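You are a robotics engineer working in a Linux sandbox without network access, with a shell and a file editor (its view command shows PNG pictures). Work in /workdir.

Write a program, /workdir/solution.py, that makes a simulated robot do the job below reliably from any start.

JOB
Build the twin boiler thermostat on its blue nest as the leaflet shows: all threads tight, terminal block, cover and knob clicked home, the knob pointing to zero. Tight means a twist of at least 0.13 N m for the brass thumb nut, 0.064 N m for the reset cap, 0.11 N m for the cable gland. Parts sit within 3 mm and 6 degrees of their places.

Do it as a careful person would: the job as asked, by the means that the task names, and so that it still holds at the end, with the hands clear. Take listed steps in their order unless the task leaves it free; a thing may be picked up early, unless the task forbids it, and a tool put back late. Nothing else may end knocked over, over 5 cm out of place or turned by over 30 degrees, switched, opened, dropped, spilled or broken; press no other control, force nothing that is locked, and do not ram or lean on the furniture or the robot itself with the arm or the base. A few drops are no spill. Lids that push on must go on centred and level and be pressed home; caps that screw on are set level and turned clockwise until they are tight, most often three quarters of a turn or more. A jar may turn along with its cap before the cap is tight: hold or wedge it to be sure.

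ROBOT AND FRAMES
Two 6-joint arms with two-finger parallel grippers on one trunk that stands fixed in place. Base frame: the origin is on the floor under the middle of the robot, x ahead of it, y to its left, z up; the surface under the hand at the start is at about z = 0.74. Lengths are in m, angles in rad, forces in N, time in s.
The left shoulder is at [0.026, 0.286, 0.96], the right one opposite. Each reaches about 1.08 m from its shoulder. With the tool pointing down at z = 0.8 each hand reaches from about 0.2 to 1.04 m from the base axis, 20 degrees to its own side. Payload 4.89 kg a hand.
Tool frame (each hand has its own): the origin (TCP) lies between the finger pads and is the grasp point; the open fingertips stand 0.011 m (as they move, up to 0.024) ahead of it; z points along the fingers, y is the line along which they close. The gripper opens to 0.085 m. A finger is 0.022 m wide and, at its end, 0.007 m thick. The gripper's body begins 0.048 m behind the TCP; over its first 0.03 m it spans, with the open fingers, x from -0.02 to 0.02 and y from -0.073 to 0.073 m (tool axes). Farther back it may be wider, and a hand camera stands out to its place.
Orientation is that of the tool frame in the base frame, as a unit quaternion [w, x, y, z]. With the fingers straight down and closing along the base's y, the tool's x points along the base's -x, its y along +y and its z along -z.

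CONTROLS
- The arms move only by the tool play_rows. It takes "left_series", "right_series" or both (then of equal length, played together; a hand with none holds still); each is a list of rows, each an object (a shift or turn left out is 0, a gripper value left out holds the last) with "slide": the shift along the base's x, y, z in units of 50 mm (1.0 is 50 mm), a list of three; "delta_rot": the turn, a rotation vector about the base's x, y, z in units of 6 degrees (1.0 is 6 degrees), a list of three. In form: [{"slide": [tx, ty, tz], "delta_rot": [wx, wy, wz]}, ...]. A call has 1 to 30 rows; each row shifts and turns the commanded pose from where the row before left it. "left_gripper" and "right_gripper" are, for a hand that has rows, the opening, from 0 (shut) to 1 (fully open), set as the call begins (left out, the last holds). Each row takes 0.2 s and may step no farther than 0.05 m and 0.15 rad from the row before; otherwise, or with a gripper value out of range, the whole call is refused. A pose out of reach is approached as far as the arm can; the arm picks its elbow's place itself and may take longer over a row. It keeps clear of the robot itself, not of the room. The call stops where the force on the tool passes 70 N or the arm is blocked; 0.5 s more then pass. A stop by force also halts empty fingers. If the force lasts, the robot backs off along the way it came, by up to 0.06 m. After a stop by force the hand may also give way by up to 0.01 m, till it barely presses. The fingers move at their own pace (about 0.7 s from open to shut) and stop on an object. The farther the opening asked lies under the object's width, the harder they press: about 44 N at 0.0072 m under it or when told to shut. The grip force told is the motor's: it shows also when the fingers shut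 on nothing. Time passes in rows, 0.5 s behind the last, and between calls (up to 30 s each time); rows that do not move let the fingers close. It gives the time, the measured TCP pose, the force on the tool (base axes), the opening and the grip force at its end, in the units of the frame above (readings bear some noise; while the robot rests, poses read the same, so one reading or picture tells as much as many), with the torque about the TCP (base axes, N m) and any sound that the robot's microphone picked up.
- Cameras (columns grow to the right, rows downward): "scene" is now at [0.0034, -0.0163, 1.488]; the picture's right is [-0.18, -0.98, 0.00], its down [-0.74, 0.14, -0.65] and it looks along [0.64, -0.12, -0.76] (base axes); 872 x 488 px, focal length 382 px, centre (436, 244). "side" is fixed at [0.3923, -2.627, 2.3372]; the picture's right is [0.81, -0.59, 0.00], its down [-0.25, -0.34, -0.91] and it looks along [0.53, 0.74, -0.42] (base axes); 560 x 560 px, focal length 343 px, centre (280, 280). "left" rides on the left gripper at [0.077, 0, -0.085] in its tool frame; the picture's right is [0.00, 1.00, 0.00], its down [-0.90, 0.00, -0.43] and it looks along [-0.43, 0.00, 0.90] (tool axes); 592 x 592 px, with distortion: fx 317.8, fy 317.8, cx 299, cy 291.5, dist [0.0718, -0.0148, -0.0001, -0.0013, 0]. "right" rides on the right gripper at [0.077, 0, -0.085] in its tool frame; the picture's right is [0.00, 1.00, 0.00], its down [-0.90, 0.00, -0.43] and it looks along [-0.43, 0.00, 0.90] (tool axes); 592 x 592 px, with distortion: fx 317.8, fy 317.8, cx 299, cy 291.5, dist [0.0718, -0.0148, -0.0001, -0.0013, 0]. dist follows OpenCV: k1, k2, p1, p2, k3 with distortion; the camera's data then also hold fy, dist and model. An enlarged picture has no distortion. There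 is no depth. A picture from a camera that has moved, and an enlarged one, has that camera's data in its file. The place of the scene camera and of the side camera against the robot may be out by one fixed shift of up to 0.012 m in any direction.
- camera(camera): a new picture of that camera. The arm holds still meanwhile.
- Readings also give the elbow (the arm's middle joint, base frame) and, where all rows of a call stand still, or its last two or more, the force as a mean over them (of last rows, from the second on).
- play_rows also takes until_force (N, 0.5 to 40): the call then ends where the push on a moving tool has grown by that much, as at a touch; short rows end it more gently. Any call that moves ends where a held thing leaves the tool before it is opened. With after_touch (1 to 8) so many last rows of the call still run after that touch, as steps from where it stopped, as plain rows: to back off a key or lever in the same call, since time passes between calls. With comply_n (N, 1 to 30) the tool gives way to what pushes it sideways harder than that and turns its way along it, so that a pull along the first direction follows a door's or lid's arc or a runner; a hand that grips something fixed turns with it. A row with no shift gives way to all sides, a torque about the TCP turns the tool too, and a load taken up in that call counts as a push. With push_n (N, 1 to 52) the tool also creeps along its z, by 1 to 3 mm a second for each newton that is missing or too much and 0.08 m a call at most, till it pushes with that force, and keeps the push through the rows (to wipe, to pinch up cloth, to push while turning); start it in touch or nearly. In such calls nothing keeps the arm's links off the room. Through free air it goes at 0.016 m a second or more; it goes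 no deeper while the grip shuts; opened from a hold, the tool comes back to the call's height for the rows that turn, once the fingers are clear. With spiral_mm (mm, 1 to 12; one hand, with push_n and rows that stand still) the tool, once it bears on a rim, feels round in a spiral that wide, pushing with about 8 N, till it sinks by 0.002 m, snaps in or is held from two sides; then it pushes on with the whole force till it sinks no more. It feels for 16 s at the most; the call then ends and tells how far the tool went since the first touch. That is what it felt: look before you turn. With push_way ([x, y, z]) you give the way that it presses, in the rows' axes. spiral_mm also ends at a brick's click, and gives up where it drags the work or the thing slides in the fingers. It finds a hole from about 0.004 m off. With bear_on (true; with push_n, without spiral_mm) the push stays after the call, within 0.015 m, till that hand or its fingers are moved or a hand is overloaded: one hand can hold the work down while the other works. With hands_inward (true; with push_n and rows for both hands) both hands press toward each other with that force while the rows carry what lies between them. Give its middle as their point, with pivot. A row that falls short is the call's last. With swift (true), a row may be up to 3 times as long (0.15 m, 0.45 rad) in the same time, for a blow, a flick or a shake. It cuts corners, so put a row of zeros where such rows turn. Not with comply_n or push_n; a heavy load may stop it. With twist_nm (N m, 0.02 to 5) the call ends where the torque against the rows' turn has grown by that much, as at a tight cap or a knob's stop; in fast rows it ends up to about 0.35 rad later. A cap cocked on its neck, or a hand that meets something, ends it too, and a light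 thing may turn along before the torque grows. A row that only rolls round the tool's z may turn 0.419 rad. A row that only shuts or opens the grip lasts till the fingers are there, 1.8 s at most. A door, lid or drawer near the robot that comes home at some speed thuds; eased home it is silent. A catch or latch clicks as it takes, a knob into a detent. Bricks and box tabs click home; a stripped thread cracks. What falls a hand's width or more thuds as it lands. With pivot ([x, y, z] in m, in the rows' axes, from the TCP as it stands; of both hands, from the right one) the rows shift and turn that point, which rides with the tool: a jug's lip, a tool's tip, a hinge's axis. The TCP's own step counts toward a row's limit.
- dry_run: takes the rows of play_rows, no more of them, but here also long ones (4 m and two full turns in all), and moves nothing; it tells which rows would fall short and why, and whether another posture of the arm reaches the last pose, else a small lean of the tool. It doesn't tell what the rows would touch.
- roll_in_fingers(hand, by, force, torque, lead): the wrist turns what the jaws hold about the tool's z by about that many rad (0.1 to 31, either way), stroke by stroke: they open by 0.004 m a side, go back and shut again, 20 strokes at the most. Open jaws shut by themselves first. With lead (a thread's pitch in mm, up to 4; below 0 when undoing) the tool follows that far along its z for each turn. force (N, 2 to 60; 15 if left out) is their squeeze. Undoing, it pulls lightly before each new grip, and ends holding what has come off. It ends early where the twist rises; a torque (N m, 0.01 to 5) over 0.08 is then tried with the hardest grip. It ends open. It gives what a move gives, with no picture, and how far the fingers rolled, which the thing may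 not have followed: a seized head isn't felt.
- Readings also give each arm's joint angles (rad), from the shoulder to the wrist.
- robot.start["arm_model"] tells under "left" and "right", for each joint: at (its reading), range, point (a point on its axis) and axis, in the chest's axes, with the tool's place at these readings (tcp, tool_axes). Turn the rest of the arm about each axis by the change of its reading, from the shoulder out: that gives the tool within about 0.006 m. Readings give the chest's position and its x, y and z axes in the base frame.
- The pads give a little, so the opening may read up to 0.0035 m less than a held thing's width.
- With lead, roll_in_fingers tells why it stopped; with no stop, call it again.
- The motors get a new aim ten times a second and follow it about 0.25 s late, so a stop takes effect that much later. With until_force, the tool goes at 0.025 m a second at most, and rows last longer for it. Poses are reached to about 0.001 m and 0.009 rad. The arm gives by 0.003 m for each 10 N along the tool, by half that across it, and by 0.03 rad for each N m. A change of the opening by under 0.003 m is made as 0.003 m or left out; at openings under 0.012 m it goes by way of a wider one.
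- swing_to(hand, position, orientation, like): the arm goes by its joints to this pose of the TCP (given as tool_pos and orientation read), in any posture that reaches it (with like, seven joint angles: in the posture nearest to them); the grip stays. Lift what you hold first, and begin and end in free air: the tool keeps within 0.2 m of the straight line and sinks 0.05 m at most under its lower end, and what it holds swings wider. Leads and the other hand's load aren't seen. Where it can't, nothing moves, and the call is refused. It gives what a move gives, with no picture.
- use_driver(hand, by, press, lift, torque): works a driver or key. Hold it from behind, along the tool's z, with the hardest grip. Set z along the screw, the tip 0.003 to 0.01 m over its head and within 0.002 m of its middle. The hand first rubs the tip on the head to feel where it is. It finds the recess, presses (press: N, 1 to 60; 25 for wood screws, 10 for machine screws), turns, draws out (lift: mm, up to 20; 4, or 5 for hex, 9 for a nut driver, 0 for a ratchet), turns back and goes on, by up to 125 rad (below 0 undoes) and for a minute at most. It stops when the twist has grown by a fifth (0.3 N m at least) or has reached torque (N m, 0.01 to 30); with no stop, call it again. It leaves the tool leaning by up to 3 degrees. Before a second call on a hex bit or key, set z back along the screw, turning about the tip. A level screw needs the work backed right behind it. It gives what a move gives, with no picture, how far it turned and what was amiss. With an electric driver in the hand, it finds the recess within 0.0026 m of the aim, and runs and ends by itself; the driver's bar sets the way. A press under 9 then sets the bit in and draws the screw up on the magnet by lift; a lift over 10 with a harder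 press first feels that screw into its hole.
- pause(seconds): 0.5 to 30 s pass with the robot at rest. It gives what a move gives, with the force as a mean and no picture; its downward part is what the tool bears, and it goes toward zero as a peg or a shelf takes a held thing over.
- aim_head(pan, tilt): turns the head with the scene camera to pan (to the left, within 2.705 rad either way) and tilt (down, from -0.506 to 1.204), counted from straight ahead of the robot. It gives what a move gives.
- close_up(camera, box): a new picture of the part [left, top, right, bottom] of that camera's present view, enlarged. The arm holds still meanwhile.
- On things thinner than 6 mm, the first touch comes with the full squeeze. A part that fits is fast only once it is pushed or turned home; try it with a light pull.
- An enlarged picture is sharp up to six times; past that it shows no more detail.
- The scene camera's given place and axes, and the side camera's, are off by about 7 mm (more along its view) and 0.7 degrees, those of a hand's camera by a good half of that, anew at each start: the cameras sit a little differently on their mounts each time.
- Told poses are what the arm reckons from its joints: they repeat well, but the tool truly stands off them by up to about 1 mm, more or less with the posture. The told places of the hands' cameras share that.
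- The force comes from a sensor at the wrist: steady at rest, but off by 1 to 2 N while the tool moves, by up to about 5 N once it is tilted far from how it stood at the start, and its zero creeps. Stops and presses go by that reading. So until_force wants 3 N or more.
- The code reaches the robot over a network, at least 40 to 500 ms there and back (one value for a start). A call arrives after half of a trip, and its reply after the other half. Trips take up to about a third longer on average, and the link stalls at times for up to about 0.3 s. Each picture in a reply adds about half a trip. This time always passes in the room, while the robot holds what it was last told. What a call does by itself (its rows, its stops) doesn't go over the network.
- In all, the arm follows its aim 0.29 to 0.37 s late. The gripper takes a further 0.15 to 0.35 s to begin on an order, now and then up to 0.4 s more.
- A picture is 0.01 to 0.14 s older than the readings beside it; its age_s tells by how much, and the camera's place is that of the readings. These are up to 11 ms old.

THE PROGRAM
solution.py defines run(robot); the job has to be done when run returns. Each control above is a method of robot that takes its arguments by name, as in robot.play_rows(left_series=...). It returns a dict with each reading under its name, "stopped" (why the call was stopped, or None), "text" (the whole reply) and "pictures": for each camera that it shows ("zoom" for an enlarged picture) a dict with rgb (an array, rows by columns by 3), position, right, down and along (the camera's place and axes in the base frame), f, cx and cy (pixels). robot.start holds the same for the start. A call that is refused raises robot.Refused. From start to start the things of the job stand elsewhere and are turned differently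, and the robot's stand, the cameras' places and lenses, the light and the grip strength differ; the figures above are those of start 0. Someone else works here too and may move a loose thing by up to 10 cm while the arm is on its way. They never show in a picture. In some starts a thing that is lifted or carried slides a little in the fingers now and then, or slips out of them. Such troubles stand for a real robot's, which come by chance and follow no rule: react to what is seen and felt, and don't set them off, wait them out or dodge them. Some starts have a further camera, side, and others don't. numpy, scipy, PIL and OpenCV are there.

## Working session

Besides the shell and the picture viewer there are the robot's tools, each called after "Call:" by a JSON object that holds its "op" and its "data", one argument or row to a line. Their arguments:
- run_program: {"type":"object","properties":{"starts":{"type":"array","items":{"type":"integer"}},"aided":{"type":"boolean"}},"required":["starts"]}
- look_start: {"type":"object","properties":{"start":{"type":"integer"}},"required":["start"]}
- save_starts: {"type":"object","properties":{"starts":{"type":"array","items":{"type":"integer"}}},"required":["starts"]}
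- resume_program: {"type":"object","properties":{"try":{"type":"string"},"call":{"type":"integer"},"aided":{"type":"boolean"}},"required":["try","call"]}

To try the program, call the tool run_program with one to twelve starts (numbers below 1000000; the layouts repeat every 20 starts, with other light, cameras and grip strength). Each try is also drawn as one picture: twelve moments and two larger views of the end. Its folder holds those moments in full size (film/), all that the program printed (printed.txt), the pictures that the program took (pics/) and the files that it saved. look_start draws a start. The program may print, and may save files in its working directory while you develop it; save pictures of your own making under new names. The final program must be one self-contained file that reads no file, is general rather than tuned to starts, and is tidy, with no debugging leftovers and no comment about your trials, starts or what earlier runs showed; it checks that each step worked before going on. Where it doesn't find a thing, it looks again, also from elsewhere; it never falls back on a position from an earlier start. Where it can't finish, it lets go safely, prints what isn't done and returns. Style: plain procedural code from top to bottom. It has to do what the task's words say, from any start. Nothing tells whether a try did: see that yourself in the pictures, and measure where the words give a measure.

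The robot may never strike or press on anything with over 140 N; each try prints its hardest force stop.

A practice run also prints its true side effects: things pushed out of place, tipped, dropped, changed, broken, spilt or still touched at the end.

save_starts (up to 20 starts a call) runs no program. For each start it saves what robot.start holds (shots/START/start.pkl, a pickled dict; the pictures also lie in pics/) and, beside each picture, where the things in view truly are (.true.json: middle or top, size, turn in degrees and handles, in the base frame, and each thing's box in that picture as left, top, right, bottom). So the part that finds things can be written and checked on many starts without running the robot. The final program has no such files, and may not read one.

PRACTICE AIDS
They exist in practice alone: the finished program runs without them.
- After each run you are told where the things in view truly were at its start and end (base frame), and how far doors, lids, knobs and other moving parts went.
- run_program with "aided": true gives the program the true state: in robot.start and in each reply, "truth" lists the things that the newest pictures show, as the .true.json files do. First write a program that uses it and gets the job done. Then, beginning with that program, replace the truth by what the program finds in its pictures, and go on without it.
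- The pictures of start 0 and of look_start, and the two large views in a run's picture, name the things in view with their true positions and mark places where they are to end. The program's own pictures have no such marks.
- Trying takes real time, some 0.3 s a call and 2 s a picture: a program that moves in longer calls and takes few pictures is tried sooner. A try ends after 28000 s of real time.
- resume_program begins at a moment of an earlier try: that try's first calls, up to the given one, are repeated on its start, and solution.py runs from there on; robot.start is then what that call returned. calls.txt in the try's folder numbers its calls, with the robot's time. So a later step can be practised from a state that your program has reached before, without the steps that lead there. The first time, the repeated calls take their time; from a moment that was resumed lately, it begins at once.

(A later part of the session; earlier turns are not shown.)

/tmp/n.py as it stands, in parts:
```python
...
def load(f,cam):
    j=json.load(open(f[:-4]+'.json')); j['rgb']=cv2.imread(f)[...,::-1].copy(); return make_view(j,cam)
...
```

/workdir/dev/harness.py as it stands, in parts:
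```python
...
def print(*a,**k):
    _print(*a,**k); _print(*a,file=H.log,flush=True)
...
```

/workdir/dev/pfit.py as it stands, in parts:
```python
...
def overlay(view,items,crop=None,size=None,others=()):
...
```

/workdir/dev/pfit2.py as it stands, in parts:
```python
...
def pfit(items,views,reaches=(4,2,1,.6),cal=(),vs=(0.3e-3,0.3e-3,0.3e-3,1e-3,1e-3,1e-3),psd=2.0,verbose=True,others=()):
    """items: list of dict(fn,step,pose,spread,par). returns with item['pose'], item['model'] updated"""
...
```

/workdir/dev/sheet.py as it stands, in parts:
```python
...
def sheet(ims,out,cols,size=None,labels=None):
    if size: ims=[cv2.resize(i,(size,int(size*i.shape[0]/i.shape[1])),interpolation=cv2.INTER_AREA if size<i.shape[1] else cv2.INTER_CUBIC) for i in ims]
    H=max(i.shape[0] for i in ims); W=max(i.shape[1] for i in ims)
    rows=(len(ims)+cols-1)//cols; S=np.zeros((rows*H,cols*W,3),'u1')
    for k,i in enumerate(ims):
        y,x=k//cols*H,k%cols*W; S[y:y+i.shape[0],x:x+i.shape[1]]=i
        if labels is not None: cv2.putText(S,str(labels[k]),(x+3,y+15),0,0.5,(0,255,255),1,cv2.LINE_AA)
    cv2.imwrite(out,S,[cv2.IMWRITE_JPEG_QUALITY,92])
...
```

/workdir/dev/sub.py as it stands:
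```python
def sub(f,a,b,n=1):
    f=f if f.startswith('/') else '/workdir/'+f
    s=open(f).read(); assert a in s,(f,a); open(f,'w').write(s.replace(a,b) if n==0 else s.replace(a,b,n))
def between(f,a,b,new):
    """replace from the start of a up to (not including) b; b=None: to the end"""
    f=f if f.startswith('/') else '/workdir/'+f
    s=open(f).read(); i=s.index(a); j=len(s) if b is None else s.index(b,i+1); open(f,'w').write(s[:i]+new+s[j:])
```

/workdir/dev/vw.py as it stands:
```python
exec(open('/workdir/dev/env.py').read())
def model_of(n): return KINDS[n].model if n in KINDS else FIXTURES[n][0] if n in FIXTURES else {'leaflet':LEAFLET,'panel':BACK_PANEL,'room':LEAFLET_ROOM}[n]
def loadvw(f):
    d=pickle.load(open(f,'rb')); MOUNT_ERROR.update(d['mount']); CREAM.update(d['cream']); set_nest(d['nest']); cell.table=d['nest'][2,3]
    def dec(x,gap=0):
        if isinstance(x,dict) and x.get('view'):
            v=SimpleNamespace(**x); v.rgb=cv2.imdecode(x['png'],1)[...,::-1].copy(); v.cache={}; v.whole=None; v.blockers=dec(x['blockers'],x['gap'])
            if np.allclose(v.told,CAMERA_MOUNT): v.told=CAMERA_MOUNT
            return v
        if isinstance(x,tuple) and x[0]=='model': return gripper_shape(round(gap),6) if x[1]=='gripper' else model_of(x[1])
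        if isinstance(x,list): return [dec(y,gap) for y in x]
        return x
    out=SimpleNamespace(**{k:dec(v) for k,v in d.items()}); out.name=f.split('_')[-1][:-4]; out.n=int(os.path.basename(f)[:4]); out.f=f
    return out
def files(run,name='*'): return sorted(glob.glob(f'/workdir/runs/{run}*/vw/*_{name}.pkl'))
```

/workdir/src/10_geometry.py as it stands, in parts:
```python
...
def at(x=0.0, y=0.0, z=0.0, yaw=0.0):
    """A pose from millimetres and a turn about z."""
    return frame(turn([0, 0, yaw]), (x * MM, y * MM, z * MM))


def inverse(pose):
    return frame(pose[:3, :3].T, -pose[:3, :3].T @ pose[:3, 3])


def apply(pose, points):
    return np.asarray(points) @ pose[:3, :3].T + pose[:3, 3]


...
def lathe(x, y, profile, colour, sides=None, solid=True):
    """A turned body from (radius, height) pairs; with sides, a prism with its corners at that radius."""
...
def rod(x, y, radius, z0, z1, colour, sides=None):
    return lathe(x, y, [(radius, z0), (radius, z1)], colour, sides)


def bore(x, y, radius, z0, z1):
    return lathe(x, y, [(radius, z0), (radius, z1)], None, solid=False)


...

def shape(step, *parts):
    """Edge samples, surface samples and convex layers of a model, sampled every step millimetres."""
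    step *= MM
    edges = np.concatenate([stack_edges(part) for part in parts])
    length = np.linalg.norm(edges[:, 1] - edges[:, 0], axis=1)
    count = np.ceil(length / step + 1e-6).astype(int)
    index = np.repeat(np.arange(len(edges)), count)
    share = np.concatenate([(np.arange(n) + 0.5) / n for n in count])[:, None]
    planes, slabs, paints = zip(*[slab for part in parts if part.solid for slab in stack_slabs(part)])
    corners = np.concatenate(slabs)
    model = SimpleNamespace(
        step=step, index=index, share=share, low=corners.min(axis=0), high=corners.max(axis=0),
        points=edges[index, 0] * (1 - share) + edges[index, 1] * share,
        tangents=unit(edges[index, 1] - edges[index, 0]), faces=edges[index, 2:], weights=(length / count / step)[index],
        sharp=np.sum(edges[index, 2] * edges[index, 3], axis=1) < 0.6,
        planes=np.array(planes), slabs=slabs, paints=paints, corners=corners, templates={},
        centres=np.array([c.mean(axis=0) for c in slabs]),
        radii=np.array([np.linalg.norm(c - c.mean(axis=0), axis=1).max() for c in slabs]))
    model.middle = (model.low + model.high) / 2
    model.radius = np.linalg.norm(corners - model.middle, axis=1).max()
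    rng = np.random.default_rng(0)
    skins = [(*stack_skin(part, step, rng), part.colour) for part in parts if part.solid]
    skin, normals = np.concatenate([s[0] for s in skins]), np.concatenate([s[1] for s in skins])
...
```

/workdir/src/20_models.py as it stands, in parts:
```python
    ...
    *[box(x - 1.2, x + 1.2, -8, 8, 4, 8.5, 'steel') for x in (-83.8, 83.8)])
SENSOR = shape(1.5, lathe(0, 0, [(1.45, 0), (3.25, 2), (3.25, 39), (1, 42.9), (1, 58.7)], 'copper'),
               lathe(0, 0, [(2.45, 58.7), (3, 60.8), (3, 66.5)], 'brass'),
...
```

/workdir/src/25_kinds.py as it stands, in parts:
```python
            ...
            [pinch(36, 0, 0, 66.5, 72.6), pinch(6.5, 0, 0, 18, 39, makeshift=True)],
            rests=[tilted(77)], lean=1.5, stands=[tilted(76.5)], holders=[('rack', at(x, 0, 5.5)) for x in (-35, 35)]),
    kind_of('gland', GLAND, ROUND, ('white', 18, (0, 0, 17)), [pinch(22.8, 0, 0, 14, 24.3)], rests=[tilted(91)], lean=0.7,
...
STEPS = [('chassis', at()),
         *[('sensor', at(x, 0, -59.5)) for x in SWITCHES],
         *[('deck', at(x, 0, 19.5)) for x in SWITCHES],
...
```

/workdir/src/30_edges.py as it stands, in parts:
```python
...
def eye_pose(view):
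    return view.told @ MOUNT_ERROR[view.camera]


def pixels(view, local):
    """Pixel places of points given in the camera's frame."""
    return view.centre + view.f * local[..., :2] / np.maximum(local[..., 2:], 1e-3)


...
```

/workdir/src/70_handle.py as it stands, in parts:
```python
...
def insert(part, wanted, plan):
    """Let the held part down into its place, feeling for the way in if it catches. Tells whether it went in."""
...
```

View /workdir/view/s.jpg

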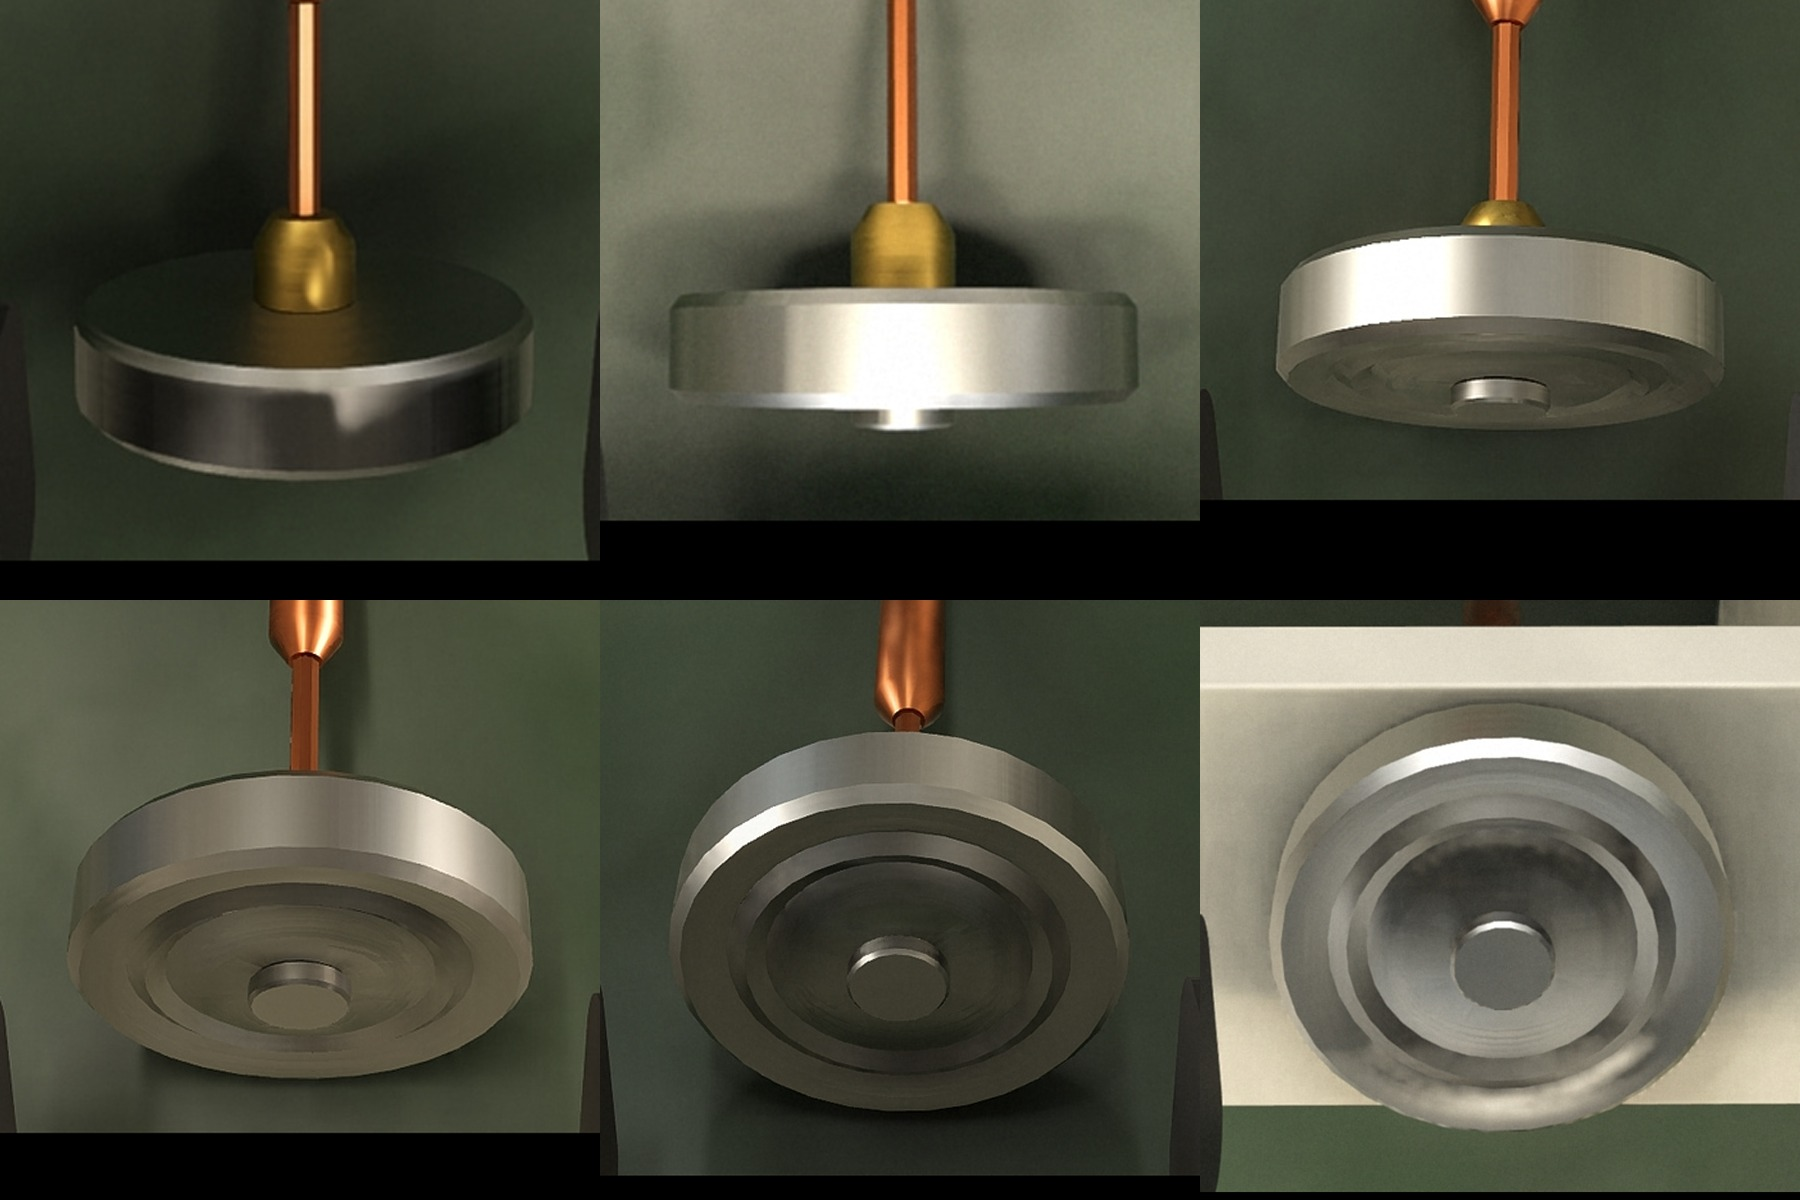

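```bash
cd /workdir; export OMP_NUM_THREADS=1 OPENBLAS_NUM_THREADS=1; python3 - <<'E'
import sys; sys.path.insert(0,'dev')
from sub import *
sub('src/10_geometry.py','''def shape(step, *parts):
    """Edge samples, surface samples and convex layers of a model, sampled every step millimetres."""''','''def shape(step, *parts, crease=0.6):
    """Edge samples, surface samples and convex layers of a model, sampled every step millimetres.
    An edge counts as sharp where the cosine between its faces' normals is under crease."""''')
sub('src/10_geometry.py','axis=1) < 0.6,','axis=1) < crease,')
E
cat > /tmp/s.py <<'E'
exec(open('/workdir/dev/vw.py').read()); exec(open('/workdir/dev/pfit2.py').read())
_sh=shape
def shape(step,*p): return _sh(step,*p,crease=.75)
def fn(p):
    z0,z1=66.55,p('z1',72.55); b=p('bev',1); top=z1+b
    return [lathe(0,0,[(p('r0',1.45),p('t0',0)),(p('rb',3.25),p('t1',2)),(p('rb',3.25),p('t2',39)),(p('rt',1.1),p('t3',42.9)),(p('rt',1.1),p('s0',58.6))],'copper'),
     lathe(0,0,[(p('rs0',2.4),p('s0',58.6)),(p('rs',4),p('s1',61.1)),(p('rs',4),z0-b)],'brass'),
     lathe(0,0,[(18-b,z0-b),(18,z0),(18,z1),(18-b,top)],'steel'),bore(0,0,p('rg',13.5),top-.1,top),bore(0,0,p('rg2',12),top-.1,top),
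     lathe(0,0,[(p('rk',3.9),top),(p('rk',3.9),p('zk',75.7))],'steel')]
R=[]; ims=[]
for f in [f for r in ('014','012','009') for f in files(r,'sensor')]:
    d=loadvw(f)
    if d.ride or len(d.views)!=2 or d.new[2,2]>.5: continue
    it=dict(fn=fn,step=1.,pose=d.new,spread=[.002]*3+[.03,.03,.0001])
    pfit([it],d.views,reaches=(1.5,1,.6,.4),verbose=False,psd=.7); R.append(it['par'].v)
    if len(ims)<6: ims.append(overlay(d.views[1],[(it['model'],it['pose'])],1.,600,rad=10))
print(len(R))
for k in R[0]: print(k,np.percentile([r[k] for r in R],[25,50,75]).round(2))
sheet(ims,'/workdir/view/s.jpg',3,600)
E
python3 /tmp/s.py
```

```text
23
z1 [72.59 72.61 72.65]
bev [1.03 1.04 1.05]
r0 [1.45 1.51 1.61]
t0 [-0.23 -0.18  0.  ]
rb [2.86 3.22 3.25]
t1 [2.03 2.13 2.27]
t2 [38.66 38.78 38.9 ]
rt [0.89 0.95 1.15]
t3 [42.5  42.67 42.82]
s0 [58.54 58.6  58.6 ]
rs0 [2.4  2.4  2.51]
rs [4. 4. 4.]
s1 [61.  61.1 61.1]
rg [12.   12.09 13.5 ]
rg2 [11.99 12.   12.01]
rk [3.72 3.74 3.86]
zk [75.66 75.67 75.71]
```

View /workdir/view/s.jpg

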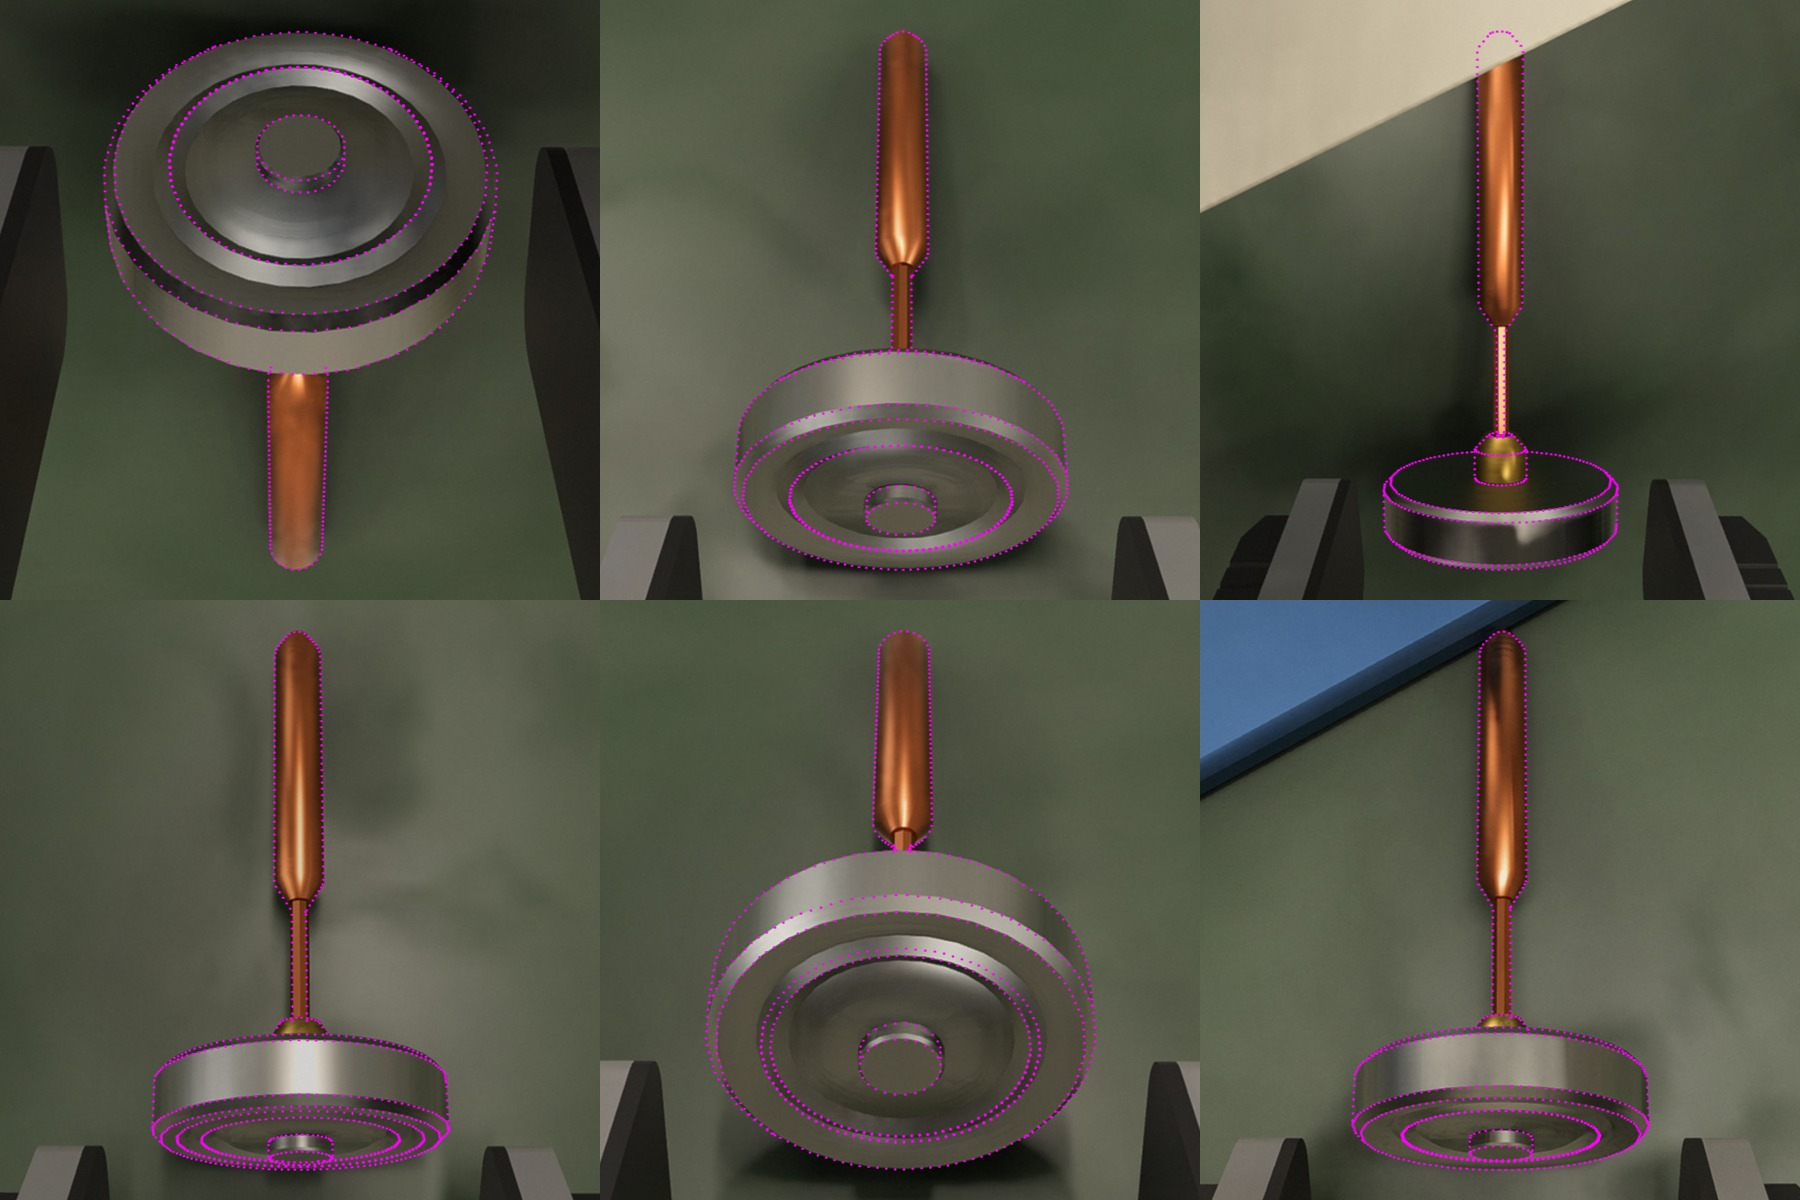

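```bash
cd /workdir; export OMP_NUM_THREADS=1 OPENBLAS_NUM_THREADS=1; python3 - <<'E'
import sys; sys.path.insert(0,'dev')
from sub import *
between('src/20_models.py',"SENSOR = ","DECK = ","""SENSOR = shape(1.5, lathe(0, 0, [(1.5, -0.2), (3.25, 2.1), (3.25, 38.8), (1.15, 42.7), (1.15, 58.6)], 'copper'),
               lathe(0, 0, [(2.4, 58.6), (4, 61.1), (4, 65.5)], 'brass'), lathe(0, 0, [(17, 65.5), (18, 66.5), (18, 72.6), (17, 73.6)], 'steel'),
               lathe(0, 0, [(13.5, 73.6), (12, 73.9)], 'steel'), rod(0, 0, 3.8, 73.9, 75.7, 'steel'), crease=0.75)
""")
sub('src/25_kinds.py',"at(x, 0, 5.5)","at(x, 0, 6.5)")
sub('src/25_kinds.py',"at(x, 0, -59.5)","at(x, 0, -58.5)")
E
grep -h "insert sensor" runs/014*/log.txt | cut -c1-80 | head -40; grep -h -B1 "stayed sensor True" runs/014*/log.txt | grep fit | head -30
cat > /tmp/g.py <<'E'
exec(open('/workdir/dev/vw.py').read())
F=[f for f in files('014_start55','group')+files('014_start50','group') if len(pickle.load(open(f,'rb'))['things'])==18]
ims=[]
for f in F[:4]:
    d=loadvw(f); m,p=d.things[-1]; v=d.views[-1]; p=d.motion@p
    uv=pixels(v,apply(inverse(eye_pose(v))@p,[[.065,0,.071]]))[0]; r=int(v.f*.03/.17); x,y=uv.astype(int)
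    im=overlay(v,[(m,p)],None,v.rgb.shape[1],k=1,rad=8); im=cv2.copyMakeBorder(im,r,r,r,r,0)[y:y+2*r,x:x+2*r]; ims.append(cv2.resize(im,(600,600),interpolation=cv2.INTER_CUBIC))
sheet(ims,'/workdir/view/s.jpg',2,600)
E
python3 /tmp/g.py
```

```text
      insert sensor True h[-1.54] off[0.57 0.26] calls1
      insert sensor True h[57.57, -1.43] off[7.77 4.58] calls2
      insert sensor True h[-1.15] off[0.01 0.22] calls1
      insert sensor False h[67.4, 66.1] off[-1.97  1.51] calls2
      insert sensor True h[-6.54] off[-0.12  0.61] calls1
      insert sensor True h[0.15, 0.35] off[0.61 1.21] calls2
      insert sensor True h[-1.17] off[-0.08  0.64] calls1
      insert sensor True h[-2.05] off[-0.21 -0.26] calls1
      insert sensor True h[0.33] off[-0.69  0.54] calls1
      insert sensor True h[-1.07] off[ 1.42 -0.81] calls1
      insert sensor True h[0.02] off[-0.01 -0.23] calls1
      insert sensor True h[-1.73] off[-0.02  0.62] calls1
      insert sensor True h[-1.09] off[0.06 0.3 ] calls1
      insert sensor True h[-1.08] off[-0.28 -0.12] calls1
      insert sensor True h[-1.08] off[0.45 0.53] calls1
      insert sensor True h[-0.51] off[0.14 0.28] calls1
      insert sensor True h[-1.44] off[-0.65 -0.36] calls1
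      insert sensor True h[-1.53] off[ 0.4  -0.25] calls1
      insert sensor True h[0.18] off[0.02 0.06] calls1
      insert sensor False h[65.48, 62.78] off[ 0.5  -0.24] calls2
      insert sensor True h[65.17, -0.03] off[-1.55  0.06] calls2
      insert sensor True h[-0.08, 0.32] off[0.83 0.14] calls2
      insert sensor True h[-1.38] off[0.41 0.1 ] calls1
      insert sensor True h[-2.04] off[ 0.36 -0.14] calls1
      insert sensor True h[-0.28] off[1.11 0.73] calls1
      insert sensor True h[-1.1] off[1.   0.08] calls1
      insert sensor True h[-0.24] off[0.38 0.1 ] calls1
      insert sensor True h[-0.5] off[ 0.74 -0.11] calls1
      insert sensor True h[0.26] off[ 0.67 -0.81] calls1
      insert sensor True h[0.01] off[ 0.24 -0.27] calls1
      insert sensor True h[-1.15] off[-0.31 -0.11] calls1
      insert sensor True h[0.12] off[-0.18 -0.78] calls1
      insert sensor True h[-2.08] off[0.83 0.41] calls1
      insert sensor True h[-0.09] off[0.18 0.51] calls1
      insert sensor True h[-0.49] off[-0.02 -0.05] calls1
      insert sensor True h[0.33] off[0.2  0.11] calls1
      fit sensor v1 d[ 0.27 -0.1  -1.15] r[ 0.84 -0.8   0.12] s0.65
      fit sensor v1 d[1.35 0.17 0.  ] r[-0.07  0.19  0.  ] s0.72
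      fit sensor v1 d[ 1.54  0.17 -0.03] r[0.54 0.16 0.68] s0.49
      fit sensor v1 d[ 0.59  0.36 -0.02] r[-1.19 -0.07 -0.  ] s0.79
      fit sensor v1 d[-0.03  1.26  0.01] r[ 0.32 -0.22 -0.  ] s0.70
      fit sensor v4 d[-2.27 -0.09 -0.51] r[-1.1   0.04 -0.19] s0.39
      fit sensor v1 d[ 1.82 -0.37  0.01] r[-0.24 -0.78 -0.  ] s0.67
      fit sensor v1 d[ 0.02  1.16 -0.02] r[ 1.04 -0.05 -0.  ] s0.73
      fit sensor v1 d[-0.56 -0.25  0.  ] r[-0.48  0.49  0.  ] s0.74
      fit sensor v1 d[-0.01 -0.52 -0.01] r[-0.99 -0.01 -0.  ] s0.83
      fit sensor v1 d[-0.76 -0.29 -0.04] r[ 1.67  1.64 -0.09] s0.68
      fit sensor v1 d[ 1.24  0.36 -0.  ] r[-0.18  0.13 -0.  ] s0.75
      fit sensor v1 d[ 0.3  -0.6  -0.01] r[-0.84 -0.12 -0.  ] s0.82
      fit sensor v1 d[-0.57 -0.47 -0.59] r[-1.41  0.07 -0.28] s0.64
      fit sensor v1 d[ 0.9  -0.14 -0.  ] r[-0.01  0.07  0.  ] s0.73
      fit sensor v1 d[-0.24  0.32 -0.02] r[ 0.73 -0.18 -0.  ] s0.79
      fit sensor v1 d[-0.32 -0.79 -0.01] r[-0.02  0.11  0.  ] s0.69
      fit sensor v1 d[-0.5   0.84 -0.01] r[ 0.76 -0.17 -0.  ] s0.79
      fit sensor v1 d[-1.29  1.62  0.13] r[ 0.71 -0.77 -0.19] s0.49
      fit sensor v1 d[-0.68  0.17 -0.02] r[-0.06  0.06  0.  ] s0.71
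      fit sensor v1 d[-0.02  0.13 -0.01] r[-0.87  0.67 -0.  ] s0.81
      fit sensor v1 d[ 1.46 -1.04  0.01] r[-0.88 -0.77  0.  ] s0.62
      fit sensor v1 d[-0.48 -0.34 -0.02] r[-0.57  0.6  -0.  ] s0.83
      fit sensor v4 d[0.42 0.8  0.24] r[ 0.99 -0.3   0.  ] s0.56
      fit sensor v1 d[ 0.38  0.07 -0.01] r[ 0.64 -0.1   0.  ] s0.77
      fit sensor v1 d[-0.18 -0.21 -0.01] r[ 0.06 -0.06  0.  ] s0.71
      fit sensor v1 d[-0.05  0.39 -0.01] r[ 0.8  -0.19 -0.  ] s0.78
      fit sensor v1 d[-0.09 -0.33 -0.01] r[-0.17 -0.07  0.  ] s0.69
      fit sensor v1 d[-0.51  0.28 -0.01] r[ 0.59 -0.04 -0.  ] s0.76
      fit sensor v1 d[-0.   -0.93 -0.01] r[ 0.6 -0.3  0. ] s0.71Traceback (most recent call last):
  File "/tmp/g.py", line 7, in <module>
    im=overlay(v,[(m,p)],None,v.rgb.shape[1],k=1,rad=8); im=cv2.copyMakeBorder(im,r,r,r,r,0)[y:y+2*r,x:x+2*r]; ims.append(cv2.resize(im,(600,600),interpolation=cv2.INTER_CUBIC))
                                                                                                                          ~~~~~~~~~~^^^^^^^^^^^^^^^^^^^^^^^^^^^^^^^^^^^^^^^^^^^^
cv2.error: OpenCV(4.12.0) /io/opencv/modules/imgproc/src/resize.cpp:4208: error: (-215:Assertion failed) !ssize.empty() in function 'resize'
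```

View /workdir/view/s.jpg

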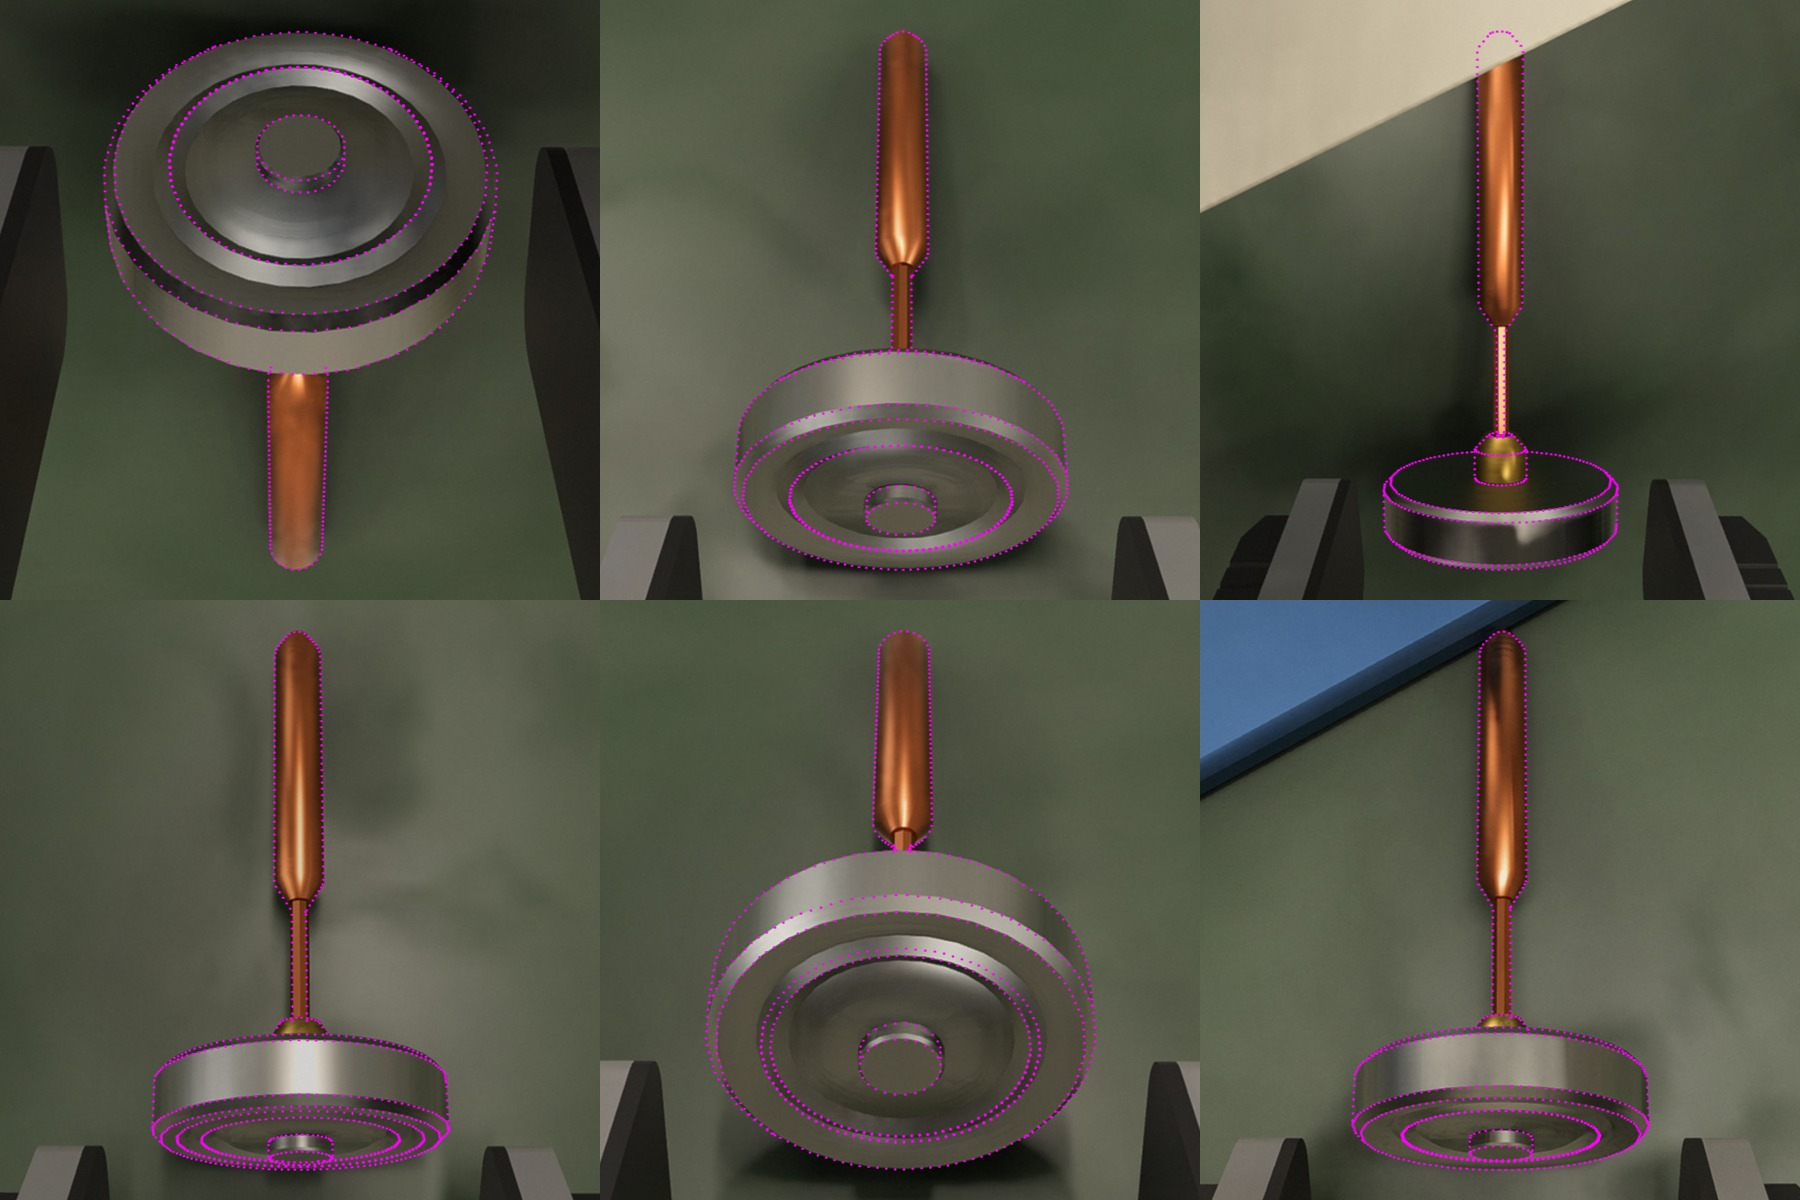

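```bash
cd /workdir; export OMP_NUM_THREADS=1 OPENBLAS_NUM_THREADS=1; cat > /tmp/g.py <<'E'
exec(open('/workdir/dev/vw.py').read())
F=[f for f in files('014_start55','group')+files('014_start50','group')+files('014_start43','group') if len(pickle.load(open(f,'rb'))['things'])==17]
ims=[]; print(len(F))
for f in F[:6]:
    d=loadvw(f); m,p=d.things[-1]; v=d.views[-1]; p=d.motion@p
    ims.append(overlay(v,[(m,p)],None,600,k=1,rad=8))
sheet(ims,'/workdir/view/s.jpg',3,600)
E
python3 /tmp/g.py
```

```text
36
```

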